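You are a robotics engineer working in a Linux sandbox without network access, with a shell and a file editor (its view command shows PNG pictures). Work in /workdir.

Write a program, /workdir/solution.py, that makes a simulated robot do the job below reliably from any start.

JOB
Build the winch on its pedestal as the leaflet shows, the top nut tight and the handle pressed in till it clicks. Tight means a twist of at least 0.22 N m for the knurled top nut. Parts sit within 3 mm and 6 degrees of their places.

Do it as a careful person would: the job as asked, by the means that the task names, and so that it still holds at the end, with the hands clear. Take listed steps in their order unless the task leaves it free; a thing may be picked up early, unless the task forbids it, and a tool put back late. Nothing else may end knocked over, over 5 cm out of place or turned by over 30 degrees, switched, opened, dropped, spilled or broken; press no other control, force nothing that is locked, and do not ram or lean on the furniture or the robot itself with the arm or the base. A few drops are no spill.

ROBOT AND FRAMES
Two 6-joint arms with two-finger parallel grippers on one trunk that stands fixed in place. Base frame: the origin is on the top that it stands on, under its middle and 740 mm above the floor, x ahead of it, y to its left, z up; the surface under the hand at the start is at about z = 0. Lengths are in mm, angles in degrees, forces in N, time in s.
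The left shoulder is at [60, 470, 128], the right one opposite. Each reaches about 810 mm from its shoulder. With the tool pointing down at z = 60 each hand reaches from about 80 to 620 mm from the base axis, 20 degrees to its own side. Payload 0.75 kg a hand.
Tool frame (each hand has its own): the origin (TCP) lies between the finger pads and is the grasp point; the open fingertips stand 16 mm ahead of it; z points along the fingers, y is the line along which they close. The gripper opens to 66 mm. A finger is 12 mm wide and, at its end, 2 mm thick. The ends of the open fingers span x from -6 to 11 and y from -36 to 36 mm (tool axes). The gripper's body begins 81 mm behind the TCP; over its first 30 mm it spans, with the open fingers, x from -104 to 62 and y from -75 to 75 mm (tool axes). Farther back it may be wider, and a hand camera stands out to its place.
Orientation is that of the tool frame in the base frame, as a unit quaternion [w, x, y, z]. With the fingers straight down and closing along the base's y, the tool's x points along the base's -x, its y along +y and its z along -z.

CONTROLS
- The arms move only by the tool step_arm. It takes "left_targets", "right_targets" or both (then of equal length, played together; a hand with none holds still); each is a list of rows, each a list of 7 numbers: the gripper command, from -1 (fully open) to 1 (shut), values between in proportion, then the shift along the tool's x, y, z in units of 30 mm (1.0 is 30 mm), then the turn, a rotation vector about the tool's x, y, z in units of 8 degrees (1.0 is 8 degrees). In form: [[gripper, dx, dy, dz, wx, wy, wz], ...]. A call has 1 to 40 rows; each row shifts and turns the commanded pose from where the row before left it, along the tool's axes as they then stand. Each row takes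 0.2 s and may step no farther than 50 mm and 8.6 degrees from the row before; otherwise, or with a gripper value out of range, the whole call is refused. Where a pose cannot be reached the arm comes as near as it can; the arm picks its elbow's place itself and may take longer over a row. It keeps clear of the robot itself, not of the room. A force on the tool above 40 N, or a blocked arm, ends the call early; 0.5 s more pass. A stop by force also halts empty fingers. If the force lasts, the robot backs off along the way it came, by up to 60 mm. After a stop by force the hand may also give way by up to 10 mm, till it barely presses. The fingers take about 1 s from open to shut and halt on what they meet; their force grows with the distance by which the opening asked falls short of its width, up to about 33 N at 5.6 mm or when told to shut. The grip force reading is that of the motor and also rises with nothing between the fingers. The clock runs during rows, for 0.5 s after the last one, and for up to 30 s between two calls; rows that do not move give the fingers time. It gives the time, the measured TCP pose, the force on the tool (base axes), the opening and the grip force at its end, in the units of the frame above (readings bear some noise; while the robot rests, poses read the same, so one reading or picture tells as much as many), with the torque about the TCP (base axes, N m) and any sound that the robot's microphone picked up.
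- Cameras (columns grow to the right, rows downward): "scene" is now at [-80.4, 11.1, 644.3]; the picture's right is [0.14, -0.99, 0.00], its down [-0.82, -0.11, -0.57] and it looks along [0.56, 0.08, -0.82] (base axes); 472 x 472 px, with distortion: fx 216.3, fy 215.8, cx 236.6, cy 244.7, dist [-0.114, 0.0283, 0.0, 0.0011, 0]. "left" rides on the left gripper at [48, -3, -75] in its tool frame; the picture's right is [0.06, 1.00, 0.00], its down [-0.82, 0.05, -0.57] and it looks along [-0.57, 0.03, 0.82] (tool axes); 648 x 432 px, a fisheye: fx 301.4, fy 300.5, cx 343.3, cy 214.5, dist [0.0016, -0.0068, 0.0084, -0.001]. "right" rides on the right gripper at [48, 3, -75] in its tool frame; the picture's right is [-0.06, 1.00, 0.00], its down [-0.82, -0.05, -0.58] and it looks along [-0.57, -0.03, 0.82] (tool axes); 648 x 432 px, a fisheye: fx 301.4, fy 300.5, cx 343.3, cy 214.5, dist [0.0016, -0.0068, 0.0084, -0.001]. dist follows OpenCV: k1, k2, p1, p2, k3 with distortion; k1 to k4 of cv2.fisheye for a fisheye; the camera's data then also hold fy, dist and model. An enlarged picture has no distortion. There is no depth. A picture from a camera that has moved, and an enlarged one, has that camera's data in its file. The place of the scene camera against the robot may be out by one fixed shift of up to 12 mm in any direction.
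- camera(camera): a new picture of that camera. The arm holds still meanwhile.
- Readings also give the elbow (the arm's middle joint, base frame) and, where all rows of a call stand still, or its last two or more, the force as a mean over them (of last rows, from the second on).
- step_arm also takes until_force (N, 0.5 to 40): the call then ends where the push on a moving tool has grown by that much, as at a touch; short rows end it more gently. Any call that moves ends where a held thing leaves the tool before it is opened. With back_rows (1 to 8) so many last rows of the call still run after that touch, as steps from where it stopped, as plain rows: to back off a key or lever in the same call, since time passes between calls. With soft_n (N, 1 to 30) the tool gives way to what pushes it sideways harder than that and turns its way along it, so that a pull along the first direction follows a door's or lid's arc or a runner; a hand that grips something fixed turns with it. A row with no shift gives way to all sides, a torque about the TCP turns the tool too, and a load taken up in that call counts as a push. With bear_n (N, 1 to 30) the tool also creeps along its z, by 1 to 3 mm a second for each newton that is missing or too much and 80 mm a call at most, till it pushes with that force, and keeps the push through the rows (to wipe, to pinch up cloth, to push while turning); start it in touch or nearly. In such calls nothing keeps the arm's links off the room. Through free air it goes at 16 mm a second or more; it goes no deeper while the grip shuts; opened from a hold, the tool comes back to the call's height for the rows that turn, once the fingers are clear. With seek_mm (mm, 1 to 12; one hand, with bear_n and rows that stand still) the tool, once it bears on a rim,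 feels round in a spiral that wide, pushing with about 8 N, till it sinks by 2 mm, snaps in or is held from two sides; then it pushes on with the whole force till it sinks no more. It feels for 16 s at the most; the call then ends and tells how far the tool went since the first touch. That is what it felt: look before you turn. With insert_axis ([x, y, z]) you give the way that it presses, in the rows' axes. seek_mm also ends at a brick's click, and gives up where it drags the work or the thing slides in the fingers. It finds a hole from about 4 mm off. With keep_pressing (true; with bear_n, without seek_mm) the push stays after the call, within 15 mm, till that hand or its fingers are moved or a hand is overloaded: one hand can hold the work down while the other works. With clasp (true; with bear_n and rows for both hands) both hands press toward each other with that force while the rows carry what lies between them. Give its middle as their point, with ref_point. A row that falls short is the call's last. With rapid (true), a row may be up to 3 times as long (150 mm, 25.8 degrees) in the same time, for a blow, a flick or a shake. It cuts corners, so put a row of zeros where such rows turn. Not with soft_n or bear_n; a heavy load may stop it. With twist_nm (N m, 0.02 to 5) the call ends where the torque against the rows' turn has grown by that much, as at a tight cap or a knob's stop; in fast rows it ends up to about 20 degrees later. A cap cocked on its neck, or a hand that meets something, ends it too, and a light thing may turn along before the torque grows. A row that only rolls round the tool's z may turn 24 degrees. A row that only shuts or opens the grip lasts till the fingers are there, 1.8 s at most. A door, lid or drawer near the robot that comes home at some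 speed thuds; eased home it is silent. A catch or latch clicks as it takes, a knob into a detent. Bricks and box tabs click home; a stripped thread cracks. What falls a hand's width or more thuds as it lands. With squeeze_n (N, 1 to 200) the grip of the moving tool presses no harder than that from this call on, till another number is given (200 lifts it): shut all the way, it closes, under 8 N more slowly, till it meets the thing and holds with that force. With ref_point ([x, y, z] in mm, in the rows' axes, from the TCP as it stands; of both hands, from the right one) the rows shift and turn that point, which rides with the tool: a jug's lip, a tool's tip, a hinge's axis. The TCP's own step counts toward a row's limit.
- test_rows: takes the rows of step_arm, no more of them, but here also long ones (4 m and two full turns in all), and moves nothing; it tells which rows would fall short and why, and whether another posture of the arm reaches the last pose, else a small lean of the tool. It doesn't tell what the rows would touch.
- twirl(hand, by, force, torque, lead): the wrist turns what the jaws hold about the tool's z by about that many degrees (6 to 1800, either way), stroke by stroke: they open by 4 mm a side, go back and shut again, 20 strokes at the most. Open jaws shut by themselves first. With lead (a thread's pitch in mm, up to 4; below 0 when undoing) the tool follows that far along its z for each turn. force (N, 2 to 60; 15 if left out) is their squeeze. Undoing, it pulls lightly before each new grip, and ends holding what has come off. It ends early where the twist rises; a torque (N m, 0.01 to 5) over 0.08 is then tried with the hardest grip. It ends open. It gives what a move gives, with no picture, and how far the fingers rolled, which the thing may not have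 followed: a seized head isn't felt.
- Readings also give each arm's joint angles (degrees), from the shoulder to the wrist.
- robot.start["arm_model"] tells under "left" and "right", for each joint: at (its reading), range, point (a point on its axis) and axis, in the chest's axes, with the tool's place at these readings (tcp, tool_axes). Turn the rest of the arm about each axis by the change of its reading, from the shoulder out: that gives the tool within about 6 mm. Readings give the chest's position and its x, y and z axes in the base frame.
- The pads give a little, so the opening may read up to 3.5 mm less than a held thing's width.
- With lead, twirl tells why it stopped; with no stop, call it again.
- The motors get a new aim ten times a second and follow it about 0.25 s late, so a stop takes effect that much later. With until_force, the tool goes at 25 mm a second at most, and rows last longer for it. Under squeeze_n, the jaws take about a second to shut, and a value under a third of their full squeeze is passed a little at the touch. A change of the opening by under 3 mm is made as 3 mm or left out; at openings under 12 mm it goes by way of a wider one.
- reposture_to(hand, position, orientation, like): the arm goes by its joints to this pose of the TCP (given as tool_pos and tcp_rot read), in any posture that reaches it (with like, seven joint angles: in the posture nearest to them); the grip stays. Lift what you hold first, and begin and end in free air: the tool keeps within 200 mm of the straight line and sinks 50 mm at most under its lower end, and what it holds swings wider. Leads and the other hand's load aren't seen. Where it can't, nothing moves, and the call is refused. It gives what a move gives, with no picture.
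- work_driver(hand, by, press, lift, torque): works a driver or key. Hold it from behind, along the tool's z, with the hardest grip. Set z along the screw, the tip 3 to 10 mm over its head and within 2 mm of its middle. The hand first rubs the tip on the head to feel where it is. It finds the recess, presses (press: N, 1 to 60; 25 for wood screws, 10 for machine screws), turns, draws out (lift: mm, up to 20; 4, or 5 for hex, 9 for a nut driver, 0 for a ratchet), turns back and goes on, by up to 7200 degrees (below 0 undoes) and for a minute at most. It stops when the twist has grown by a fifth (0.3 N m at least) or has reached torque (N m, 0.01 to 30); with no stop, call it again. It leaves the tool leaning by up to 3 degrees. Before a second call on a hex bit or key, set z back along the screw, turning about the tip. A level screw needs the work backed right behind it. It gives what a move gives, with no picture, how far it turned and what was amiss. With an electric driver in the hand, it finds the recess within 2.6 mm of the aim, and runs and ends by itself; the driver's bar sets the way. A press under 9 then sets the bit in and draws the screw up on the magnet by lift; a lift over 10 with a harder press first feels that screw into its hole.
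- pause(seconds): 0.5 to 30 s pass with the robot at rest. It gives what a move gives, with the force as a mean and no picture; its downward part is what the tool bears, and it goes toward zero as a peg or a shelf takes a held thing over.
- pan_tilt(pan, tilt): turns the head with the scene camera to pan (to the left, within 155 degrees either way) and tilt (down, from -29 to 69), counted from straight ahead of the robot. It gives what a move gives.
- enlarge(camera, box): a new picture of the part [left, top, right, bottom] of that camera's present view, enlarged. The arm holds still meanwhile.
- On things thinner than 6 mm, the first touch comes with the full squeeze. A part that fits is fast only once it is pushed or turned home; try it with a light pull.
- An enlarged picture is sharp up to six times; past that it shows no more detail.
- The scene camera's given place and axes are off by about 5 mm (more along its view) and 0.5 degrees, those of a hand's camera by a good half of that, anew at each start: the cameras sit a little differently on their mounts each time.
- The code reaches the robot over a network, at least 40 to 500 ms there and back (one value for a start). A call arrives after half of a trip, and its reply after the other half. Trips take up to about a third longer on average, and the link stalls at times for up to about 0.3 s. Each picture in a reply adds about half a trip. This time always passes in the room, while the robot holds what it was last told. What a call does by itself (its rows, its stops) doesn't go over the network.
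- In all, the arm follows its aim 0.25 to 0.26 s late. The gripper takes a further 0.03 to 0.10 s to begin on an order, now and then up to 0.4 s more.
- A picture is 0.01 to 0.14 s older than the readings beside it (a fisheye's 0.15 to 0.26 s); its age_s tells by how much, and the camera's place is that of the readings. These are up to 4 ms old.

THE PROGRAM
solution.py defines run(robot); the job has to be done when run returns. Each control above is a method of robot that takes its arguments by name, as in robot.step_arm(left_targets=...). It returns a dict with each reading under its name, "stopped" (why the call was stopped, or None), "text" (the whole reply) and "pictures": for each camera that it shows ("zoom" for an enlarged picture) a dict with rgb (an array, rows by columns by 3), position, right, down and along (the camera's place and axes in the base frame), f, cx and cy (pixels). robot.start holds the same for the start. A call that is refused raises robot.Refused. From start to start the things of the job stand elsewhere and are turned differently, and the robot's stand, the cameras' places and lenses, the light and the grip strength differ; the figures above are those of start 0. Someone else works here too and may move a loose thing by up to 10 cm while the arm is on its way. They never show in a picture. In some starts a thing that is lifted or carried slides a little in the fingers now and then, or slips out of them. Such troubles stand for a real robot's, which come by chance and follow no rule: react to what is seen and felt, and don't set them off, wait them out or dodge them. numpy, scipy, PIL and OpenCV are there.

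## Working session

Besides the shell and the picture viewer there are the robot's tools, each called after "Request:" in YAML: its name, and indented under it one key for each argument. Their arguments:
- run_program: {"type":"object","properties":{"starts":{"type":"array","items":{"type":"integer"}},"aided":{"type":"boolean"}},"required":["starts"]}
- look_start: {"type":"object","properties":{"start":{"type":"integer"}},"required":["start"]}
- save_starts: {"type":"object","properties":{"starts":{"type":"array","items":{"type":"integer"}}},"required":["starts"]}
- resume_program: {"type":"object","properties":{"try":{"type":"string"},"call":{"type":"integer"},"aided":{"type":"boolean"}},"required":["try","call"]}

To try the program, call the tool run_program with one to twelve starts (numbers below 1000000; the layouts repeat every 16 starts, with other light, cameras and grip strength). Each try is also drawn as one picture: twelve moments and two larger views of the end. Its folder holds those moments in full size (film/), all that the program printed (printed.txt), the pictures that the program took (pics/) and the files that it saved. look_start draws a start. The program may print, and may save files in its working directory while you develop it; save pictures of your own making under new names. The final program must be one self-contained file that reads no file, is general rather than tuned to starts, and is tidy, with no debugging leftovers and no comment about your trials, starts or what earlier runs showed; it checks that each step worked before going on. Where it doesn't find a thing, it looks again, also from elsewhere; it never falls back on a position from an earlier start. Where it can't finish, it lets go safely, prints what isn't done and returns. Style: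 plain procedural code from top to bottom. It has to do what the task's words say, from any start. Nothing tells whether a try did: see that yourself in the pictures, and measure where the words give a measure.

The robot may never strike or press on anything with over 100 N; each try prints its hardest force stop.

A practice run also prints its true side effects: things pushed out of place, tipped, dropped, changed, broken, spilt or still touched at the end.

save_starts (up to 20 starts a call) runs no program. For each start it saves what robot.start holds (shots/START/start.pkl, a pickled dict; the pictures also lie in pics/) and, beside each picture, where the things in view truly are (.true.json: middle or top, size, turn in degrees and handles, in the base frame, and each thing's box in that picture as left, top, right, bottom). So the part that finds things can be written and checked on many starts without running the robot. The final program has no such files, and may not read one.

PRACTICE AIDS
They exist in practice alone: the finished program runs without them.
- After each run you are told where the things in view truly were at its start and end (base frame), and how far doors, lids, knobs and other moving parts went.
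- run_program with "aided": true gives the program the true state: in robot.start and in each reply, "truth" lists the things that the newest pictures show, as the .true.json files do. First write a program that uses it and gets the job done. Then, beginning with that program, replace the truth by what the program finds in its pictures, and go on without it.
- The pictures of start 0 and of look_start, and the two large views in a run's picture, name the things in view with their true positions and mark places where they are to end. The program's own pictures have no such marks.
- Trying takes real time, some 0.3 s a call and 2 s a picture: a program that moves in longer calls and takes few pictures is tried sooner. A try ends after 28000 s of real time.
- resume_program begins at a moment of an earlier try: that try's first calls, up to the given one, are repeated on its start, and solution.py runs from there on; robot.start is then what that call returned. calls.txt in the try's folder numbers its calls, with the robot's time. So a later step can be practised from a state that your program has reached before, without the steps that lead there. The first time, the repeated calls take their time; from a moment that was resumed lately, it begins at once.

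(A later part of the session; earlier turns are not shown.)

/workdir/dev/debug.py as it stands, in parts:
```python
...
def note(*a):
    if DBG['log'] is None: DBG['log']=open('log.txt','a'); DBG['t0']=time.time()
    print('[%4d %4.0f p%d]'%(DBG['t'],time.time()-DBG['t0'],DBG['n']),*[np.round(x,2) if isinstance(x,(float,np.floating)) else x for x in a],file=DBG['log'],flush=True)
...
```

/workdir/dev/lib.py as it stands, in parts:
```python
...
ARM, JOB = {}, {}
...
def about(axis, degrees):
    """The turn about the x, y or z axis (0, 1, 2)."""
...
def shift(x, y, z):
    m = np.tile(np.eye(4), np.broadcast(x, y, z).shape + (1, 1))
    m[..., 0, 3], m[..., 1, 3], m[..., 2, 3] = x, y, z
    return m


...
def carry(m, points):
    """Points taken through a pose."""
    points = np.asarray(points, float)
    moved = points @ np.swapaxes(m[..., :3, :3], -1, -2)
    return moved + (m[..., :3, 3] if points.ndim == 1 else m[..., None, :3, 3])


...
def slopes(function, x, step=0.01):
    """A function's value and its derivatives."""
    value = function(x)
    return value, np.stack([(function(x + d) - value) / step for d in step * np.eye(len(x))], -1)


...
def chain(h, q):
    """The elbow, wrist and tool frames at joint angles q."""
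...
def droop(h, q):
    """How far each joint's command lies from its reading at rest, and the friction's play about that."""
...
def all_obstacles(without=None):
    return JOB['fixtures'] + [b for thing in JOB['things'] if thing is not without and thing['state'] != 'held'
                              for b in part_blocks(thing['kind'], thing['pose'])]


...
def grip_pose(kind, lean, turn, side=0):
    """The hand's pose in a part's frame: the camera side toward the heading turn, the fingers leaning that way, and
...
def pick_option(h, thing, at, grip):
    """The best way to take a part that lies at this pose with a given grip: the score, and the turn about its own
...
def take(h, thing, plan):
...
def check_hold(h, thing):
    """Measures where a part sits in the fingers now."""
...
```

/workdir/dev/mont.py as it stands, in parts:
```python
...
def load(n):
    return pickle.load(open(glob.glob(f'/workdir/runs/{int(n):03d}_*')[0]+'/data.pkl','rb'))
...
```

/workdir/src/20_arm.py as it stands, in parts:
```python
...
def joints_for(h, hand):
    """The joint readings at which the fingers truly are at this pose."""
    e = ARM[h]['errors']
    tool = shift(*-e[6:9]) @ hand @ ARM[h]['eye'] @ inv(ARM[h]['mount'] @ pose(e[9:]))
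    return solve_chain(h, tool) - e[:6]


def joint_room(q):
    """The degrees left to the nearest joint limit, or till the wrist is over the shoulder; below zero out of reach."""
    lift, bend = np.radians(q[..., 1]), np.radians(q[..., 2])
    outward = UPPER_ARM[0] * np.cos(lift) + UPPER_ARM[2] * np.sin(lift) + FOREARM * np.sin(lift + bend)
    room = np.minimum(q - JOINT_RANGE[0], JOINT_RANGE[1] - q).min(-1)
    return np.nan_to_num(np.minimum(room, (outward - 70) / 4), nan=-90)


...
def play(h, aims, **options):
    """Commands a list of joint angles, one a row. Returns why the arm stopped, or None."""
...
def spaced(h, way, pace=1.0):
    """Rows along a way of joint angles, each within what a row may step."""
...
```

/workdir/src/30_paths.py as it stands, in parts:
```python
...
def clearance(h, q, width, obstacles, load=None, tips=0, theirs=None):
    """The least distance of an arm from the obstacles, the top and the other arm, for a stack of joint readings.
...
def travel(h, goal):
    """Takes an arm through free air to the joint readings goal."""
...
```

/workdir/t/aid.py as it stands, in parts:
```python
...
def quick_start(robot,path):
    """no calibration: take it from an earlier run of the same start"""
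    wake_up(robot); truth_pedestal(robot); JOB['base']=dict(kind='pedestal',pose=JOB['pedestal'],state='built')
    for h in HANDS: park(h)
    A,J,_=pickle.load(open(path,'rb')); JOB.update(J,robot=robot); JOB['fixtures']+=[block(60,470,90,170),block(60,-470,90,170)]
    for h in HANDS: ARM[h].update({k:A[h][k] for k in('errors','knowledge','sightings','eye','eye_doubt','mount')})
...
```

```bash
cd /workdir; cat t/aid.py t/m8.py t/m6.py dev/debug.py build.py
```

```text
NAMES={'gear pin':'pin','drum washer':'washer','roller cage':'cage','stripper ring':'ring','feeder arm':'feeder','knurled top nut':'nut'}
def truth_pedestal(robot):
    tr={t['name']:t for t in robot.start['truth']}
    ped=np.round((np.array(tr['drum washer']['centre'])+[-115,304,0]-[330,0,0])/50)*50+[330,0,0]
    JOB['pedestal']=shift(ped[0],ped[1],0); x,y=ped[:2]
    JOB['fixtures']=pedestal_blocks()+[block(x+335,y+6,5,270,0,95,215),block(-40,0,60,700),block(60,470,90,170),block(60,-470,90,170),block(300,0,5,120,0,600,800)]
    return ped
def truth_things(truth):
    JOB['things']=[]
    for t in truth:
        k=NAMES.get(t['name'],t['name'])
        if k in KINDS:
            M=shift(t['centre'][0],t['centre'][1],t['foot_top_z'][0])@about(2,t['yaw'])
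            if k=='feeder': M=M@about(2,-90)@shift(-17,0,0)
            JOB['things'].append(dict(kind=k,pose=M,state='loose'))
        elif 'handle' in k: JOB['fixtures'].append(block(*t['centre'][:2],18,t['foot_top_z'][1],t['yaw'],100))
    x,y=JOB['pedestal'][:2,3]+(115,-304)
    JOB['fixtures']+=[block(x,y+114,1,17,0,27,69),block(x,y,1,6,0,27,45),block(x,y+13,1,12,0,27,3),block(x,y-10,1,12,0,27,3),block(x,y+159,16,40)]
def show_truth(robot,h,names):
    T=robot.camera(camera=h).get('truth')
    for t in T:
        if NAMES.get(t['name'],t['name']) in names and norm(np.array(t['centre'][:2])-JOB['pedestal'][:2,3])<100: note('TRUTH',t['name'],np.array(t['centre'])-JOB['pedestal'][:3,3],t['yaw'],t['tilt'],t['foot_top_z'])
def save_state(name='state.pkl'):
    pickle.dump(({h:dict(ARM[h],reply=None) for h in HANDS},{k:v for k,v in JOB.items() if k not in('robot','hook')},DBG['t']),open(name,'wb'))
def load_state(robot,path):
    A,J,_=pickle.load(open(path,'rb')); JOB.update(J,robot=robot)
    for h in HANDS: ARM[h]=A[h]
    if 'left_tool_pos' in robot.start: take_readings(robot.start)
def quick_start(robot,path):
    """no calibration: take it from an earlier run of the same start"""
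    wake_up(robot); truth_pedestal(robot); JOB['base']=dict(kind='pedestal',pose=JOB['pedestal'],state='built')
    for h in HANDS: park(h)
    A,J,_=pickle.load(open(path,'rb')); JOB.update(J,robot=robot); JOB['fixtures']+=[block(60,470,90,170),block(60,-470,90,170)]
    for h in HANDS: ARM[h].update({k:A[h][k] for k in('errors','knowledge','sightings','eye','eye_doubt','mount')})
def refresh(robot,kind):
    """aided stand-in for re-finding"""
    for tilt,pan in ((58,0),(58,40),(58,-40)):
        robot.pan_tilt(pan=pan,tilt=tilt)
        for t in robot.camera(camera='scene')['truth']:
            if NAMES.get(t['name'],t['name'])==kind:
                th=[x for x in JOB['things'] if x['kind']==kind and x['state']!='built'][0]
                note('REFRESH',t)
                M=shift(*t['centre'][:2],0)@about(2,t['yaw'])
                if kind=='feeder': M=M@about(2,-90)@shift(-17,0,0)
                th.update(pose=M,state='loose'); return
def all_truth(robot,h,names):
    for t in robot.camera(camera=h)['truth']:
        if NAMES.get(t['name'],t['name']) in names: note('TRUTH',t['name'],np.array(t['centre'])-JOB['pedestal'][:3,3],t['yaw'],t['tilt'],t['foot_top_z'])
def run(robot):
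    quick_start(robot,'/workdir/runs/017_start2/state.pkl'); JOB['clicked']=False
    JOB['fixtures']=[b for b in JOB['fixtures'] if b[3]!=100]
    JOB['things'].append(dict(kind='handle',pose=shift(460,140,8)@about(2,90),state='loose'))
    KINDS['spindle']['over']='pedestal'
    def hook(h,thing,seat):
        save_state('state_in.pkl'); spot(h,thing); note('HANDLE AT',gap(seat,pose_of(thing))); all_truth(robot,OTHER[h],['lock-in handle','spindle'])
    JOB['hook']=None
    h,thing=fit_part(STEPS[18]); all_truth(robot,h,['spindle'])
    save_state('state19.pkl')
    JOB['hook']=hook
    try: h,thing=fit_part(STEPS[19])
    finally:
        for h in HANDS: all_truth(robot,h,['lock-in handle','spindle'])
    for h in HANDS: park(h)
def all_truth(robot,h,names):
    for t in robot.camera(camera=h)['truth']:
        if NAMES.get(t['name'],t['name']) in names: note('TRUTH',t['name'],np.array(t['centre'])-JOB['pedestal'][:3,3],t['yaw'],t['tilt'],t['foot_top_z'])
def moment(h):
    r=ARM[h]['reply']; F=np.array(r[h+'_force']); M=np.array(r[h+'_moment']); p=(hand_pose(h)[:3,3]-JOB['pedestal'][:3,3])/1000
    return F,M,(M+np.cross(p,F))[2]
def stroke_plan(thing):
    best=None; kind=thing['kind']; spins=np.arange(0,720,10)
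    for h in HANDS:
        for grip,dislike in grips_for(kind):
            hands=thing['pose']@about(2,spins)@grip
            ok=ease(h,hands[:,None],opening_for(kind),all_obstacles(thing))>0
            q=joints_for(h,hands); ok[1:]&=abs(np.diff(q,axis=0)).max(1)<25
            run=0
            for k in range(72):
                run=run+1 if ok[k] else 0
                sc=min(run,19)-dislike*3
                if best is None or sc>best[0]: best=(sc,h,grip,spins[k],10*(min(run,19)-1))
    return best[1:]
def run(robot):
    first=int(open('/workdir/t/first').read().split()[0])
    load_state(robot,open('/workdir/t/first').read().split()[1]+'/state%d.pkl'%first)
    JOB['fixtures']=[b for b in JOB['fixtures'] if b[3]!=100]
    JOB['things'].append(dict(kind='handle',pose=shift(460,140,8)@about(2,90),state='loose'))
    for i,step in list(enumerate(STEPS))[first:18]:
        note('STEP',i,step['kind'])
        for attempt in range(4):
            try: h,thing=fit_part(step); break
            except Trouble as e:
                note('TROUBLE',e)
                for h in HANDS: ARM[h]['load']=None
                refresh(robot,step['kind'])
        examine(h,thing,4)
    nut=thing; nut['pose']=seat_of(step)
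    h,grip,spin,span=stroke_plan(nut); note('STROKES',h,lean_of(-grip),spin,span)
    park(OTHER[h]); ARM[h]['grip']=1-60/33
    def hand(s): return nut['pose']@about(2,s)@grip
    travel(h,joints_for(h,shift(0,0,25)@hand(spin))); examine(h,nut,4)
    glide(h,shift(0,0,2)@hand(spin)); tight=0
    for k in range(14):
        settle(h,hand(spin),(3,0,14),0.7,0.8,0.8,6); set_fingers(h,0); note('grip',ARM[h]['width'],*moment(h))
        start=hand_pose(h); axis=nut['pose']
        for a in range(0,span,30):
            angles=np.arange(a+5,min(a+30,span)+1,5)
            way=joints_for(h,shift(0,0,-angles/180)@axis@about(2,-angles)@inv(axis)@start)
            stopped=follow(h,way,0.5,2,twist_nm=[0.3,0.5,0.8,1.2][tight])
            d=gap(start,hand_pose(h),carry(inv(start)@axis,(0,0,8))); note('  turned',a,d,*moment(h),stopped)
            if stopped: break
        set_fingers(h,60); examine(h,nut,3); all_truth(robot,h,['nut','feeder','flat jaw','drum'])
        if ARM[h]['adrift']: reposture(h,ARM[h]['aim'])
        now=spin+d[5]
        follow(h,joints_for(h,hand(np.linspace(now,spin,12))),1.0)
        if stopped: tight+=1
        if tight==3: break
    glide(h,shift(0,0,30)@hand_pose(h))
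    nut['pose']=shift(0,0,-6)@seat_of(STEPS[17]); h,thing=fit_part(STEPS[18]); all_truth(robot,h,['spindle','nut']); examine(h,thing,4); thing['pose']=shift(*thing['pose'][:3,3])
    step=STEPS[19]; thing=JOB['things'][-1]
    plan=direct_plan(thing,thing['pose'],place_options(thing,step)); note_plan(thing,plan); h=plan['hand']
    take(h,thing,plan); arm=ARM[h]; all_truth(robot,h,['lock-in handle'])
    seat=seat_of(step)@about(2,plan['seat_spin'])
    def hand_at(z): return shift(0,0,z)@seat@inv(arm['holds'])
    travel(h,joints_for(h,hand_at(28))); check_hold(h,thing); examine(h,carrier_of(step),4); seat=shift(*carrier_of(step)['pose'][:3,3])@shift(0,0,108)@about(2,-90+plan['seat_spin'])
    point=arm['holds'][:3,3]
    glide(h,hand_at(17),0.3); settle(h,hand_at(16),point,0.4,1,0.5); check_hold(h,thing); all_truth(robot,h,['lock-in handle'])
    note('short',press_down(h,hand_at(0),point,10)); check_hold(h,thing); all_truth(robot,h,['lock-in handle'])
    g=OTHER[h]; face(g,carry(seat,(0,0,15)),(170,220),(20,30,40)); snap(g,carry(inv(camera_pose(g,ARM[g]['q'])),carry(seat,[(-30,-30,-20),(30,30,40),(30,-30,-20),(-30,30,40)])))
    set_fingers(h,30); all_truth(robot,g,['lock-in handle']); snap(g,carry(inv(camera_pose(g,ARM[g]['q'])),carry(seat,[(-30,-30,-20),(30,30,40),(30,-30,-20),(-30,30,40)])))
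    thing.update(state='built',pose=shift(0,0,4)@seat); arm['load']=None
    glide(h,shift(0,0,40)@hand_pose(h)); all_truth(robot,h,['lock-in handle']); park(g)
    park(h); best=None
    for g in HANDS:
      for lean in (0,15,30):
        hands=seat@shift(0,0,30)@about(2,np.arange(0,360,15))@about(1,-lean)@about(0,180)@shift(-3,0,-16)
        sc=ease(g,np.stack([shift(0,0,z)@hands for z in (15,40)],1),0,all_obstacles())-lean/10
        if best is None or sc.max()>best[0]: best=sc.max(),g,hands[sc.argmax()]
    _,h,goal=best; arm=ARM[h]; note(best[:2]); set_fingers(h,0)
    travel(h,joints_for(h,shift(0,0,25)@goal)); settle(h,shift(0,0,15)@goal,(3,0,16),1,2,1)
    base=arm['aim']; T=chain(h,base)[2]
    for z in range(3,50,3):
        st=play(h,[solve_chain(h,shift(0,0,-z)@T)]*3); F=arm['reply'][h+'_force']; note('push',z,gap(goal,hand_pose(h),(3,0,16)),F,st)
        if st or F[2]>33 or 'click' in arm['reply']['text']: break
    all_truth(robot,h,['lock-in handle']); play(h,[base]*3); all_truth(robot,h,['lock-in handle']); park(h)
import numpy as np, pickle, time, os, sys, cv2
np.set_printoptions(precision=2,suppress=True,linewidth=220)
DBG={'pics':[],'log':None,'t':0,'n':0,'truth':None,'calls':0,'keep':True,'fits':0}
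def _sol():
    f=sys._getframe(2)
    return f.f_globals
def note(*a):
    if DBG['log'] is None: DBG['log']=open('log.txt','a'); DBG['t0']=time.time()
    print('[%4d %4.0f p%d]'%(DBG['t'],time.time()-DBG['t0'],DBG['n']),*[np.round(x,2) if isinstance(x,(float,np.floating)) else x for x in a],file=DBG['log'],flush=True)
def note_call(h,reply):
    DBG['t']=reply['time_s']; DBG['calls']+=1
    if reply['stopped']: note('STOPPED',h,reply['stopped'],'|',reply['text'][:300])
    for l in reply['text'].split('\n'):
        if l and not l.startswith(('time_s','left_','right_','chest ','head pan','left joints allow','right joints allow')): note('TEXT',l[:400])
def note_settle(h,k,miss):
    DBG['settle']=(k,miss)
    if DBG.get('verbose'): note('  settle',k,miss)
def note_picture(p,reply):
    p['n']=DBG['n']; DBG['n']+=1
    if reply.get('truth'): DBG['truth']=reply['truth']; p['truth']=reply['truth']
    if DBG['keep']:
        os.makedirs('pk',exist_ok=True); pickle.dump(p,open('pk/%03d.pkl'%p['n'],'wb'))
def note_fit(p,seen,edges_from,tag=''):
    g=sys._getframe(1).f_globals
    if not DBG.get('draw',True): return
    E=edges_from(np.linalg.inv(seen)[:3,3],p); u=g['project'](p,g['carry'](seen,E[:,:3])); ok=g['uncovered'](p,u)
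    im=p.setdefault('drawn',(255*(p['rgb']/255.)**.7).astype(np.uint8)[:,:,::-1].copy())
    for x,k in zip(u,ok):
        if np.abs(x).max()<5000: cv2.circle(im,(int(x[0]*16),int(x[1]*16)),14,(255,0,255) if k else (0,0,255),-1,cv2.LINE_AA,4)
    cv2.putText(im,'%d %s'%(p['n'],tag),(3,16),0,0.6,(0,255,255),1,cv2.LINE_AA)
    os.makedirs('fit',exist_ok=True); cv2.imwrite('fit/%03d.jpg'%p['n'],im,[cv2.IMWRITE_JPEG_QUALITY,90])
def note_plan(thing,plan):
    g=plan['grip']; lean=np.degrees(np.arctan2(g[2,0],-g[2,2]))
    note('PLAN',thing['kind'],thing['pose'][:3,3],plan['hand'],'lean %.0f score %.1f'%(lean,plan['score']),{k:float(v) for k,v in plan.items() if k in('spin','seat_spin','release')},plan['relay'][:2,3] if 'relay' in plan else '')
"""python build.py [main.py] [--final]: joins src/NN_*.py (and a test main) into solution.py"""
import sys,glob
final='--final' in sys.argv; mains=[a for a in sys.argv[1:] if not a.startswith('--')]
txt=''.join(open(f).read() for f in sorted(glob.glob('/workdir/src/[0-9]*.py')))
if final: txt=''.join(l for l in txt.splitlines(True) if not l.rstrip().endswith('#D')).rstrip()+'\n'
else:
    txt=txt.replace('from debug import *','import sys; sys.path.insert(0,"/workdir/dev")\nimport debug, importlib; importlib.reload(debug)\nfrom debug import *')
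    open('/workdir/dev/lib.py','w').write(txt)
    txt+=''.join(open(m).read()+'\n' for m in mains)
open('/workdir/solution.py','w').write(txt); compile(txt,'solution.py','exec'); print(len(txt.splitlines()),'lines')
```

```bash
cd /workdir && sed -n 1,200p runs/028_start2/log.txt | cut -c1-210 | sed -n 18,70p; cat dev/callof.py dev/fake.py /tmp/r.py
```

```text
[  64   23 p7]   slide [ 0.42  0.79  0.52  0.07  0.23 -0.31] [0.1, 2.5, -0.5]
[  66   24 p7]   slide [ 1.96  1.36  3.5   0.73 -0.55  0.15] [2.1, 1.5, -1.7]
[  68   24 p7]   slide [ 3.55  1.53  5.41  0.58 -0.82  0.27] [2.6, 4.4, 2.3]
[  69   25 p7]   press [ 3.07  1.62  5.21  0.71 -0.66  0.19] [-2.74 -2.   -3.11] [4.7, 5.5, -0.1]
[  71   26 p7]   press [1.82 1.39 5.   0.68 0.07 0.7 ] [-3.33 -2.64 -4.96] [4.0, 4.5, 1.0]
[  73   26 p7]   press [1.78 1.48 4.71 0.76 0.04 0.86] [-2.67 -2.18 -6.87] [3.5, 4.6, 1.8]
[  74   27 p7]   press [1.79 1.51 4.62 0.72 0.03 0.96] [-2.44 -1.87 -5.2 ] [4.0, 4.9, 1.6]
[  74   27 p7] slid 55.99
[  77   28 p7] TRUTH spindle [ -1.   0. 145.] -158.0 0 [84.0, 206.0]
[  77   34 p7] PLAN handle [460. 140.   8.] left lean -4 score 40.9 {'seat_spin': -135.0, 'release': 2.0, 'spin': 0.0} 
[  91   37 p8] measure handle [ 2.22 -0.54 -0.13 -0.43 -0.33  0.15] 0.79 338
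[  95   39 p9] measure handle [-0.04  3.16  0.07  0.65  0.09  0.41] 0.81 199
[ 103   40 p9] at grip 3 [ 0.53  0.31 -0.18  0.55 -0.22 -0.23]
[ 105   41 p9] gripped handle 19.6 33.4 [-0.66 -0.46  1.8   0.06  0.71  0.22]
[ 107   41 p9] lifted 19.6
[ 123   47 p10] measure handle [ 0.68 -0.2   0.67  0.31 -0.16  0.13] 0.94 117
[ 130   50 p11] measure spindle [ 0.8   1.13 -0.43 -0.    0.    0.  ] 0.73 171
[ 136   53 p13] measure spindle [-1.84  0.8  -1.13 -0.   -0.    0.  ] 0.69 176
[ 136   54 p14] measure handle [ 0.68 -2.1  -0.6  -0.59  0.68 -0.15] 0.51 990
[ 159   61 p14] over 12 [-0.89  2.09 -5.11  0.36  0.51 -0.02]
[ 161   62 p14]   press [ 0.06 -0.33  1.68 -0.14  0.21  0.  ] [-0.59  0.14 -1.29] [-0.2, 0.7, -3.4]
[ 162   62 p14]   press [ 0.52 -0.22  1.85 -0.08  0.06  0.1 ] [-2.16  1.11 -5.47] [2.0, -1.6, -1.3]
[ 164   63 p14]   press [-0.08  0.59 -0.27  0.12  0.22  0.09] [-1.06 -0.19 -5.93] [0.7, -1.2, -1.8]
[ 165   63 p14]   press [0.01 0.51 5.8  0.18 0.08 0.08] [-0.45 -0.62 -2.92] [-0.3, 0.1, -2.8]
[ 167   64 p14]   press [-0.52  0.44  4.07  0.37  0.24  0.08] [ 0.32 -0.88 -3.41] [-1.8, 1.8, -4.1]
[ 169   65 p14]   press [-0.72 -0.21  1.45  0.77  0.32  0.08] [ 1.09  0.24 -4.  ] [-2.1, 0.7, 1.0]
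[ 170   65 p14]   press [-0.81 -0.13 -0.57  1.17  0.4   0.08] [ 0.53  0.56 -3.56] [-0.8, 0.8, -0.9]
[ 170   65 p14] slid -0.57
[ 172   67 p15] measure spindle [-0.66  0.97 -0.02  0.    0.    0.  ] 0.94 34
[ 178   71 p17] measure spindle [1.33 0.15 1.13 0.   0.   0.  ] 0.96 23
[ 178   72 p18] measure handle [ 3.25  2.42  4.76 -0.57  1.38  0.55] 0.31 891
[ 178   72 p18] HANDLE AT [-0.7  -0.79  3.07  0.98  0.23  0.07]
[ 189   76 p18]   push 3 [ 1.32  2.55 19.09] [1.2 2.6 1.3] [ 0.5 -0.5 -2.3] [-0.83 -0.84  3.44]
[ 190   77 p18]   push 6 [ 1.14  2.71 14.66] [1.8 3.1 2.4] [ 1.  -0.6 -1.7] [-0.83 -0.84  3.44]
[ 191   77 p18]   push 9 [ 1.33  2.75 12.08] [1.  1.8 6. ] [ 0.   1.1 -2.6] [-0.82 -0.41  3.17]
[ 193   78 p18]   push 12 [ 1.6   3.09 11.59] [1.8 3.3 6.4] [-1.   0.8 -2.7] [-0.81 -0.22  3.17]
[ 194   78 p18]   push 15 [ 1.38  3.43 11.46] [2.2 2.7 8.4] [-0.6  2.3 -2.8] [-0.86 -0.    2.7 ]
[ 195   79 p18]   push 18 [ 1.28  3.54 11.2 ] [1.6 2.8 9.4] [-1.2  2.6 -2.2] [-0.86 -0.11  2.3 ]
[ 196   79 p18]   push 21 [ 1.17  3.67 11.07] [ 1.6  2.2 10.2] [-0.1  3.4 -3.6] [-1.03  0.03  1.93]
[ 197   80 p18]   push 24 [ 1.2   3.45 11.11] [ 1.6  2.7 12.6] [-1.4  2.9 -3.4] [-1.03  0.03  1.93]
[ 199   80 p18]   push 27 [0.38 2.67 2.61] [1.4 1.5 6.2] [-0.3  2.5 -6.2] [-1.33  0.13  1.94]
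[ 200   81 p18]   push 30 [0.75 2.81 2.32] [1.5 1.9 9.6] [-1.   2.4 -6.1] [-1.03  0.23  1.93]
[ 201   82 p18]   push 33 [0.91 2.93 2.28] [ 1.1  1.1 12. ] [-1.5  2.9 -7.1] [-0.75  0.41  1.83]
[ 202   82 p18]   push 36 [1.09 2.89 2.21] [ 1.2 -0.3 14.3] [ 0.   4.1 -7.6] [-0.65  0.31  1.63]
[ 204   83 p18]   push 39 [1.38 2.72 2.08] [ 0.2 -0.4 13.7] [-1.   3.  -8.7] [-0.55  0.31  1.53]
[ 205   83 p18]   push 42 [1.57 2.68 2.01] [ 0.1 -0.8 15.4] [-1.1  3.5 -9.2] [-0.43  0.38  1.63]
[ 206   84 p18]   push 45 [1.62 2.85 1.24] [-0.7 -1.3 18.5] [-0.9  3.3 -8.7] [-0.33  0.46  0.84]
[ 207   84 p18]   push 48 [1.75 2.97 0.85] [-1.  -2.1 19.5] [-0.8  2.6 -9.2] [-0.28  0.58  0.17]
[ 208   85 p18]   push 51 [1.77 2.97 0.8 ] [-1.1 -2.1 20.9] [-1.   3.2 -7.9] [-0.28  0.57 -0.03]
[ 210   85 p18]   push 54 [2.22 3.03 0.84] [-1.9 -3.1 23.8] [-1.1  4.6 -9.2] [-0.38  0.56 -0.33]
[ 211   86 p18]   push 57 [2.29 3.11 0.79] [-2.4 -3.5 25.8] [-1.2  4.  -9.2] [-0.46  0.61 -0.7 ]
[ 212   86 p18]   push 60 [2.34 3.18 0.73] [-2.  -6.6 28.5] [-2.3  3.9 -8.6] [-0.45  0.71 -0.9 ]
[ 213   87 p18]   push 63 [2.41 3.27 0.68] [-3.4 -6.  30.7] [-0.6  4.3 -8.6] [-0.35  0.7  -1.1 ]
"""python dev/callof.py RUN START I: writes t/first and tells the call at which state I was saved"""
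import sys,pickle,re
d='/workdir/runs/%03d_start%s'%(int(sys.argv[1]),sys.argv[2]); i=int(sys.argv[3])
t=pickle.load(open(d+'/state%d.pkl'%i,'rb'))[2]
open('/workdir/t/first','w').write('%d %s\n'%(i,d))
L=[l for l in open(d+'/calls.txt')]
print('t',t)
for l in L:
    m=re.search(r'([\d.]+) s',l)
    if m and t-1.5<float(m.group(1))<t+3: print(l.rstrip()[:120])
"""a crude stand-in for the robot (blank pictures, measure() returns its guess), to shake out bugs"""
import pickle,sys,os,numpy as np
FK=os.environ.get('FK','/tmp/fk'); os.makedirs(FK,exist_ok=True); os.chdir(FK)
if os.path.exists('log.txt'): os.remove('log.txt')
G={'__name__':'sol'}; exec(compile(open('/workdir/solution.py').read(),'solution.py','exec'),G); globals().update({k:v for k,v in G.items() if k!='__name__'})
DBG['keep']=False
class Robot:
    class Refused(Exception): pass
    def __init__(s,n,state=None):
        s.start=pickle.load(open(f'/workdir/shots/{n}/start.pkl','rb')); s.t=0; s.calls=0; s.pics=0; s.rows=0; s.w={h:66. for h in HANDS}; s.cmd={}; s.twist=0
        for h in HANDS:
            if state: s.cmd[h]=chain(h,state[h]['aim'])[2]
            else:
                q=np.delete(s.start[h+'_joint angles'],2); s.cmd[h]=chain(h,q+droop(h,q)[0])[2]
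        if state: s.start.update(s.reply())
        s.start.setdefault('truth',[])
    def reply(s,stopped=None):
        r=dict(time_s=s.t,stopped=stopped,text='',truth=[])
        for h in HANDS:
            a=solve_chain(h,s.cmd[h]); assert np.isfinite(a).all(),'out of reach'
            q=a-droop(h,a)[0]; q=a-droop(h,q)[0]; T=chain(h,q)[2]
            r.update({h+'_tool_pos':T[:3,3].tolist(),h+'_tcp_rot':np.roll(Rotation.from_matrix(T[:3,:3]).as_quat(),1).tolist(),h+'_grip_width':s.w[h],h+'_force':[0,0,0],h+'_moment':[0,0,0],h+'_finger_force':0,h+'_joint angles':np.insert(q,2,0).tolist()})
        return r
    def step_arm(s,left_targets=None,right_targets=None,**k):
        s.calls+=1; stopped=None
        for h,rows in (('left',left_targets),('right',right_targets)):
            if not rows: continue
            assert 1<=len(rows)<=40
            for row in rows:
                d=np.array(row[1:])*[30,30,30,8,8,8]; assert np.isfinite(d).all() and norm(d[:3])<=50 and norm(d[3:])<=8.6 and abs(row[0])<=1,d
                s.cmd[h]=s.cmd[h]@pose(d); s.t+=0.2; s.rows+=1
            w=33*(1-row[0])
            if w<1:
                tip=carry(hand_pose(h),(3,0,10))
                near=[t for t in JOB['things'] if t['state']=='held' and t['hand']==h] or sorted(JOB['things'],key=lambda t:min(norm(carry(pose_of(t),p)-tip) for p in ((0,0,height_of(t['kind'])-5),(0,0,height_of(t['kind'])/2),(BALANCE*(t['kind']=='handle'),0,height_of(t['kind'])-5))))
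                w=KINDS[near[0]['kind']]['width']-1.5 if near and s.w[h]>5 else 0
            s.w[h]=w
        if 'twist_nm' in k:
            s.twist+=1
            if s.twist>8: stopped='twist'
        s.t+=0.5; return s.reply(stopped)
    def reposture_to(s,hand,position,orientation,like=None):
        T=shift(*position); T[:3,:3]=Rotation.from_quat(np.roll(orientation,-1)).as_matrix(); s.cmd[hand]=T; s.calls+=1; return s.reply()
    def camera(s,camera,box=None):
        s.pics+=1; return dict(s.reply(),pictures={camera:dict(s.start['pictures'][camera])})
    enlarge=camera
    def pan_tilt(s,pan,tilt): return s.reply()
    def pause(s,seconds): return s.reply()
def blind():
    G['measure']=lambda pictures,thing,*a,**k:(pose_of(thing),0.9)
exec(open('/workdir/dev/fake.py').read()); blind()
import time; t0=time.time()
r=Robot(2); r.start['truth']=[dict(name='drum washer',centre=[445,-354,15])]
try: run(r)
finally: print(r.calls,r.pics,r.rows,time.time()-t0); os.system('grep PLAN log.txt; tail -5 log.txt')
```

```bash
cd /workdir && cat > t/m9.py <<'EOF'
def probe(h,n,tag,out,seed):
    rng=np.random.default_rng(seed); arm=ARM[h]; done=0
    while done<n:
        lean=rng.choice([0,30,60,90,90]); 
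        M=shift(rng.uniform(150,430),rng.uniform(0,330),rng.uniform(200,330))@about(2,rng.uniform(0,360))@about(rng.integers(2),lean)@about(0,180)
        q=joints_for(h,M)
        if joint_room(q)<10 or clearance(h,q,arm['width'],all_obstacles(),arm['load'])[0]<45: continue
        try: travel(h,q)
        except Trouble as e: note(e); continue
        base=arm['aim'].copy(); rec=[]
        for s in (1,-1,1,-1):
            sg=s*(np.ones(6) if len(rec)<2 else np.array([1,-1,1,-1,1,-1]))
            play(h,spaced(h,[arm['aim'],base-2*sg],0.5)+[base-2*sg]+spaced(h,[base-2*sg,base+1.0*sg],0.25)+[base+1.0*sg]*2)
            rec.append((sg,arm['aim'].copy(),arm['q'].copy(),arm['force'].copy()))
        out.append((tag,h,rec,arm['errors'].copy())); done+=1
def run(robot):
    quick_start(robot,'/workdir/runs/017_start2/state.pkl'); JOB['clicked']=False
    JOB['fixtures']=[b for b in JOB['fixtures'] if b[3]!=100]
    JOB['things'].append(dict(kind='handle',pose=shift(460,140,8)@about(2,90),state='loose'))
    out=[]; h='left'; probe(h,16,0,out,1)
    thing=JOB['things'][-1]; grip=grip_pose('handle',0,0)
    score,spin=pick_option(h,thing,thing['pose'],grip)
    if score<0: grip=grip_pose('handle',0,180)
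    take(h,thing,dict(grip=grip,spin=0)); 
    try: probe(h,16,1,out,2)
    finally: pickle.dump(out,open('fric.pkl','wb'))
    note('hold',check_hold(h,thing))
EOF
python build.py t/aid.py t/m9.py && timeout 300 python /tmp/r.py
```

```text
1647 lines
[ 252    0 p2] at grip 1 [-0.33  0.07 -0.41  0.12  0.21  0.  ]
[ 253    0 p2] gripped handle 18.0 0 [-0.11 -0.11  0.67 -0.21  0.12 -0.  ]
[ 255    0 p2] lifted 18.0
[ 530    1 p3] hold 0.9
177 3 2215 1.4697725772857666
```

Request:
run_program:
  starts: [2]
  aided: true

```text
start 2: the program ran to its end; ended at 593 s after 181 calls; force stops 0; side effects: st handle is still touched; picture: runs/029_start2/film.png
truly, at the start (base frame, mm): gear pin middle [319.0, -367.0, 15.0], turned 167.0 degrees; gear middle [540.0, -288.0, 6.0], turned -173.0 degrees; gear pin middle [545.0, 47.0, 15.0], turned -89.0 degrees; gear middle [507.0, -121.0, 6.0], turned -17.0 degrees; pawl middle [272.0, -248.0, 7.0], turned 91.0 degrees; pawl middle [344.0, -246.0, 7.0], turned 6.0 degrees; pawl middle [334.0, -152.0, 7.0], turned -161.0 degrees; pawl middle [250.0, -204.0, 7.0], turned -159.0 degrees; drum washer middle [445.0, -354.0, 15.0], turned -90.0 degrees; roller cage middle [441.0, 31.0, 12.0], turned -104.0 degrees; roller cage middle [139.0, -280.0, 12.0], turned -128.0 degrees; spacer middle [267.0, -442.0, 5.0], turned -159.0 degrees; drum middle [299.0, 147.0, 50.0], turned 152.0 degrees; deep jaw middle [610.0, 273.0, 17.0], turned 4.0 degrees; stripper ring middle [88.0, 103.0, 5.0], turned 174.0 degrees; flat jaw middle [146.0, 311.0, 8.0], turned 63.0 degrees
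truly, at the end (base frame, mm): gear pin middle [319.0, -367.0, 15.0], turned 167.0 degrees; gear middle [540.0, -288.0, 6.0], turned -173.0 degrees; gear pin middle [545.0, 47.0, 15.0], turned -89.0 degrees; gear middle [507.0, -121.0, 6.0], turned -17.0 degrees; pawl middle [272.0, -248.0, 7.0], turned 91.0 degrees; pawl middle [344.0, -246.0, 7.0], turned 6.0 degrees; pawl middle [334.0, -152.0, 7.0], turned -161.0 degrees; pawl middle [250.0, -204.0, 7.0], turned -159.0 degrees; drum washer middle [445.0, -354.0, 15.0], turned -90.0 degrees; roller cage middle [441.0, 31.0, 12.0], turned -104.0 degrees; roller cage middle [139.0, -280.0, 12.0], turned -128.0 degrees; spacer middle [267.0, -442.0, 5.0], turned -159.0 degrees; drum middle [299.0, 147.0, 50.0], turned 152.0 degrees; deep jaw middle [610.0, 273.0, 17.0], turned 4.0 degrees; stripper ring middle [88.0, 103.0, 5.0], turned 174.0 degrees; flat jaw middle [146.0, 311.0, 8.0], turned 63.0 degrees
```

```bash
cd /workdir && tail -3 runs/029_start2/log.txt; cat > dev/fr1.py <<'EOF'
import sys; sys.path.insert(0,'/workdir/dev')
from lib import *
out=pickle.load(open('/workdir/runs/029_start2/fric.pkl','rb'))
def torque(h,q,frame,point):
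    """gravity torque (per kg, Nm/9.81 -> mm) about each joint of a point mass"""
    return slopes(lambda x:carry(chain(h,x)[frame],point)[2],q)[1]*180/np.pi
rows=[]
for tag,h,rec,err in out:
    sg=np.array([r[0] for r in rec]); lag=np.array([r[1]-r[2] for r in rec]); q=np.mean([r[2] for r in rec],0)
    sag=lag.mean(0); sl=(lag*sg).mean(0)
    rows.append((tag,q,sag,sl))
    print(tag,q.round(0),sag,sl,'|',(torque(h,q,2,(0,0,-100)))[[1,2,3,4]].round(0))
pickle.dump(rows,open('/tmp/fr.pkl','wb'))
EOF
python dev/fr1.py
```

```text
[ 289    4 p2] lifted 19.8
[ 592  106 p3] measure handle [ 0.73 -0.07 -0.16  0.21  1.67 -0.08] 0.5 214
[ 592  106 p3] hold 0.5
0 [ 40.   6.  83.  39.  40. -42.] [ 0.12 -0.88 -0.9  -0.13 -0.06  0.36] [0.32 0.52 0.52 0.22 0.18 0.15] | [-469. -377.   41.  -60.]
0 [  43.  -16.  131.  133.   37. -135.] [ 0.12 -0.59 -0.64  0.48  0.08 -0.25] [0.34 0.43 0.53 0.21 0.11 0.12] | [-337. -360.   40.   75.]
0 [ 68.   1.  90.   3.  92. -16.] [ 0.04 -0.84 -0.43  0.06 -0.16 -0.02] [0.36 0.47 0.44 0.08 0.18 0.23] | [-359. -297.    5.    3.]
0 [  60.    3.   68.    3.  112. -132.] [ 0.04 -0.74 -0.59  0.04  0.13  0.02] [0.42 0.61 0.2  0.14 0.19 0.21] | [-352. -279.    5.    3.]
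0 [  56.   19.   66.    3.   97. -133.] [ 0.05 -1.08 -0.5   0.07 -0.08  0.09] [0.25 0.62 0.57 0.07 0.01 0.27] | [-449. -296.    5.    3.]
0 [ 1.  1. 91. 62. 96. -5.] [-0.02 -0.82 -0.51  0.47  0.08 -0.1 ] [0.42 0.51 0.43 0.25 0.15 0.35] | [-353. -287.   88.    9.]
0 [  1. -38. 157. 111.  61. -32.] [-0.36 -0.54 -0.52  0.    0.27  0.36] [ 0.24  0.28  0.37  0.38  0.08 -0.21] | [-181. -321.   71.   58.]
0 [  63.    2.  110.  -77.  113. -155.] [ 0.01 -0.77 -0.4  -0.3   0.2   0.15] [0.4  0.51 0.52 0.15 0.09 0.2 ] | [-305. -233.  -83.   44.]
0 [ 66.   2.  93.   3.  87. -17.] [ 0.1  -0.92 -0.47 -0.13  0.01  0.19] [0.34 0.6  0.41 0.06 0.22 0.4 ] | [-366. -296.    5.    3.]
0 [ 72.  11.  62.   3. 109. 146.] [ 0.11 -0.94 -0.45 -0.07 -0.03  0.07] [0.38 0.51 0.29 0.16 0.2  0.2 ] | [-398. -284.    5.    3.]
0 [ 28.  -6. 125.  99.  79. -28.] [-0.12 -0.7  -0.48  0.34  0.26 -0.14] [0.38 0.34 0.44 0.16 0.02 0.17] | [-312. -286.   85.   50.]
0 [ 39. -10. 102.  -9.  62.  26.] [ 0.19 -0.94 -0.26 -0.37 -0.26  0.37] [0.41 0.37 0.43 0.12 0.25 0.18] | [-352. -343.  -14.  -43.]
0 [ 49.  17.  85.  59.  99. -17.] [-0.1  -1.21 -0.24  0.38  0.   -0.05] [0.34 0.58 0.5  0.21 0.06 0.21] | [-413. -267.   83.   28.]
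0 [  72.  -24.  138.  -87.   89. -155.] [ 0.13 -0.31 -0.47 -0.31  0.36  0.22] [0.4  0.25 0.39 0.19 0.13 0.21] | [-207. -272.  -91.   42.]
0 [ 69. -29. 145. -96.  74. 117.] [-0.04 -0.25 -0.43 -0.54  0.28  0.33] [0.32 0.26 0.47 0.23 0.06 0.18] | [-207. -300.  -86.   44.]
0 [ 44.  -4. 116.  71.  40.   3.] [ 0.14 -0.94 -0.5   0.24 -0.2  -0.11] [ 0.32  0.41  0.46 -0.04  0.15  0.14] | [-380. -339.   57.    2.]
1 [ 79. -14.  99. -21.  79.  55.] [-0.02 -1.02 -0.71 -0.35 -0.35  0.13] [0.37 0.35 0.57 0.08 0.03 0.3 ] | [-313. -326.  -35.  -26.]
1 [ 20.  14.  72.  32.  96. -88.] [-0.09 -1.52 -0.31  0.62 -0.23 -0.09] [0.28 0.74 0.35 0.15 0.21 0.26] | [-427. -295.   52.    2.]
1 [ 19.  -6. 100.  62.  91.  -3.] [-0.08 -1.13 -0.41  0.85 -0.11 -0.12] [0.34 0.48 0.43 0.21 0.15 0.39] | [-322. -295.   88.    8.]
1 [   4.    3.  121.   85.  103. -124.] [-0.09 -0.98 -0.22  0.79  0.28 -0.24] [0.46 0.46 0.48 0.14 0.28 0.37] | [-301. -225.   80.   57.]
1 [ 58.  16.  99. -81. 102. 115.] [ 0.09 -1.25 -0.5  -0.69  0.29  0.16] [0.38 0.64 0.45 0.23 0.19 0.13] | [-386. -245.  -87.   45.]
1 [  42.  -21.   97.    2.  106. -131.] [ 0.11 -0.76 -0.4  -0.01 -0.14  0.14] [ 0.29  0.42  0.47 -0.    0.11  0.2 ] | [-238. -287.    4.    4.]
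1 [ 62. -27. 118.   3.  90. -95.] [ 0.28 -0.69 -0.48 -0.01 -0.26  0.28] [0.29 0.12 0.5  0.08 0.13 0.17] | [-216. -297.    5.    3.]
1 [ 17. -11. 138.  91.  91. -35.] [ 0.02 -0.63 -0.33  0.89  0.4  -0.43] [0.33 0.3  0.43 0.12 0.13 0.24] | [-242. -238.   79.   61.]
1 [ 45. -18. 113. -21.  30.  30.] [ 0.29 -1.05 -0.63 -1.25 -0.48  1.16] [ 0.2   0.51  0.49  0.37  0.14 -0.25] | [-347. -380.  -18.  -76.]
1 [  40.    1.  120.  128.   45. -134.] [ 0.04 -1.01 -0.78  0.67  0.47 -0.28] [ 0.38  0.62  0.47  0.44  0.2  -0.08] | [-404. -340.   48.   74.]
1 [ 56. -10.  98.   4.  95. 129.] [ 0.02 -0.86 -0.71  0.11 -0.06  0.25] [0.42 0.49 0.46 0.18 0.07 0.35] | [-300. -295.    7.    5.]
1 [  78.  -22.  141. -102.   64. -146.] [ 0.01 -0.47 -0.76 -0.83  0.58  0.26] [0.38 0.24 0.54 0.09 0.11 0.14] | [-253. -309.  -77.   52.]
1 [ 80.  22.  60. -27. 107. 101.] [-0.05 -1.31 -0.79 -0.49 -0.02 -0.08] [0.39 0.7  0.48 0.22 0.11 0.29] | [-449. -280.  -44.   13.]
1 [ 37.   6.  64.   2. 112. -44.] [-0.13 -1.3  -0.5   0.11 -0.14 -0.04] [0.4  0.58 0.35 0.09 0.22 0.19] | [-369. -278.    3.    3.]
1 [  24.    2.  106.   50.  111. -125.] [-0.04 -0.92 -0.56  0.59  0.22 -0.13] [0.47 0.42 0.4  0.23 0.04 0.11] | [-302. -232.   68.   51.]
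1 [ 65. -19. 108.   3.  93.  62.] [-0.05 -0.69 -0.6   0.12 -0.16 -0.06] [0.25 0.2  0.44 0.22 0.16 0.23] | [-258. -297.    5.    3.]
```

```bash
cd /workdir && cat > dev/fr2.py <<'EOF'
import sys; sys.path.insert(0,'/workdir/dev')
from lib import *
rows=pickle.load(open('/tmp/fr.pkl','rb')); h='left'
tag=np.array([r[0] for r in rows]); Q=np.array([r[1] for r in rows]); S=np.array([r[2] for r in rows]); L=np.array([r[3] for r in rows])
def lev(frame,point): return np.array([slopes(lambda x:carry(chain(h,x)[frame],point)[2],q)[1]*180/np.pi for q in Q])
E,W,T0=lev(0,(0,0,0)),lev(1,(0,0,0)),lev(2,(0,0,0)); TX=lev(2,(1,0,0))-T0; TZ=lev(2,(0,0,1))-T0
def model(p):
    me,mw,mh,hx,hz,c2,c3,c4,c5=p
    tq=me*E+mw*W+mh*(T0+hx*TX+hz*TZ)+0.3*tag[:,None]*(T0+3*TX+15*TZ)
    return tq*np.array([0,c2,c3,c4,c5,0])/1000
good=Q[:,4]>50
r=least_squares(lambda p:(model(p)-S)[good][:,1:5].ravel(),[1,0.3,0.8,0,-100,2,2,5,5]); print(r.x)
M=model(r.x); print('rms',(M-S)[good].std(0),'old',np.std(np.array([droop(h,q)[0] for q in Q])[good]-S[good],0))
for j in range(6):
    A=np.c_[np.ones(len(Q)),abs(M[:,j])][good]; c=np.linalg.lstsq(A,L[good,j],rcond=None)[0]; print(j,c,(A@c-L[good,j]).std())
print(np.c_[tag,Q[:,3:5],(S-M)][np.argsort(Q[:,4])])
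EOF
python dev/fr2.py
```

```text
[   0.24    0.3     0.67  -15.27 -105.42    2.39    1.51    7.34    5.66]
rms [0.12 0.11 0.13 0.11 0.13 0.19] old [0.12 0.17 0.14 0.45 0.23 0.19]
0 [0.36 0.  ] 0.061313601347291115
1 [0.02 0.49] 0.09179534576080339
2 [0.29 0.3 ] 0.07575670207620921
3 [0.13 0.09] 0.07335565795890196
4 [ 0.14 -0.05] 0.07169498124778355
5 [0.22 0.  ] 0.11398846966004883
[[   1.    -20.81   29.86    0.29   -0.01    0.1    -1.07    0.1     1.16]
 [   0.    132.53   36.84    0.12    0.11   -0.17    0.3    -0.19   -0.25]
 [   0.     70.71   40.47    0.14   -0.08   -0.03    0.03   -0.18   -0.11]
 [   0.     39.25   40.48    0.12    0.21   -0.38   -0.33    0.18    0.36]
 [   1.    127.99   45.29    0.04    0.25   -0.13    0.22   -0.07   -0.28]
 [   0.    111.1    60.74   -0.36   -0.23   -0.07   -0.29    0.06    0.36]
 [   0.     -9.01   61.69    0.19   -0.13    0.23   -0.28   -0.06    0.37]
 [   1.   -102.24   63.86    0.01    0.25   -0.18   -0.09    0.2     0.26]
 [   0.    -95.77   73.6    -0.04    0.15   -0.01   -0.14    0.12    0.33]
 [   1.    -21.17   78.78   -0.02   -0.06   -0.08    0.03   -0.14    0.13]
 [   0.     98.56   79.43   -0.12    0.04   -0.06   -0.04    0.08   -0.14]
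 [   0.      2.73   86.67    0.1    -0.01   -0.02   -0.17    0.05    0.19]
 [   0.    -87.27   88.71    0.13    0.11   -0.09    0.11    0.21    0.22]
 [   1.      3.08   89.87    0.28   -0.08    0.09   -0.13   -0.29    0.28]
 [   1.     62.41   90.66   -0.08   -0.12    0.17    0.02   -0.15   -0.12]
 [   1.     91.25   91.21    0.02    0.12    0.13    0.15   -0.04   -0.43]
 [   0.      3.14   91.51    0.04    0.05    0.02    0.02   -0.12   -0.02]
 [   1.      3.14   92.88   -0.05    0.07   -0.03    0.13   -0.16   -0.06]
 [   1.      4.07   94.82    0.02    0.03   -0.15    0.09   -0.12    0.25]
 [   1.     31.77   95.61   -0.09   -0.15    0.26    0.07   -0.24   -0.09]
 [   0.     61.88   96.26   -0.02    0.07   -0.07    0.05    0.07   -0.1 ]
 [   0.      3.16   97.01    0.05    0.03   -0.08   -0.01   -0.13    0.09]
 [   0.     58.99   99.5    -0.1    -0.12    0.17   -0.02   -0.07   -0.05]
 [   1.    -80.64  102.36    0.09   -0.     -0.03    0.13   -0.03    0.16]
 [   1.     85.23  102.58   -0.09   -0.02    0.21    0.04   -0.13   -0.24]
 [   1.      2.47  106.      0.11   -0.08    0.14   -0.1    -0.21    0.14]
 [   1.    -27.47  106.96   -0.05    0.14   -0.26   -0.02   -0.12   -0.08]
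 [   0.      2.95  108.77    0.11    0.03   -0.04   -0.05   -0.09    0.07]
 [   1.     49.76  111.04   -0.04    0.03   -0.12   -0.07   -0.17   -0.13]
 [   0.      3.21  111.67    0.04    0.1    -0.19   -0.03    0.08    0.02]
 [   1.      2.11  112.14   -0.13   -0.11    0.04    0.03   -0.12   -0.04]
 [   0.    -76.89  112.69    0.01   -0.01   -0.05    0.05    0.04    0.15]]
```

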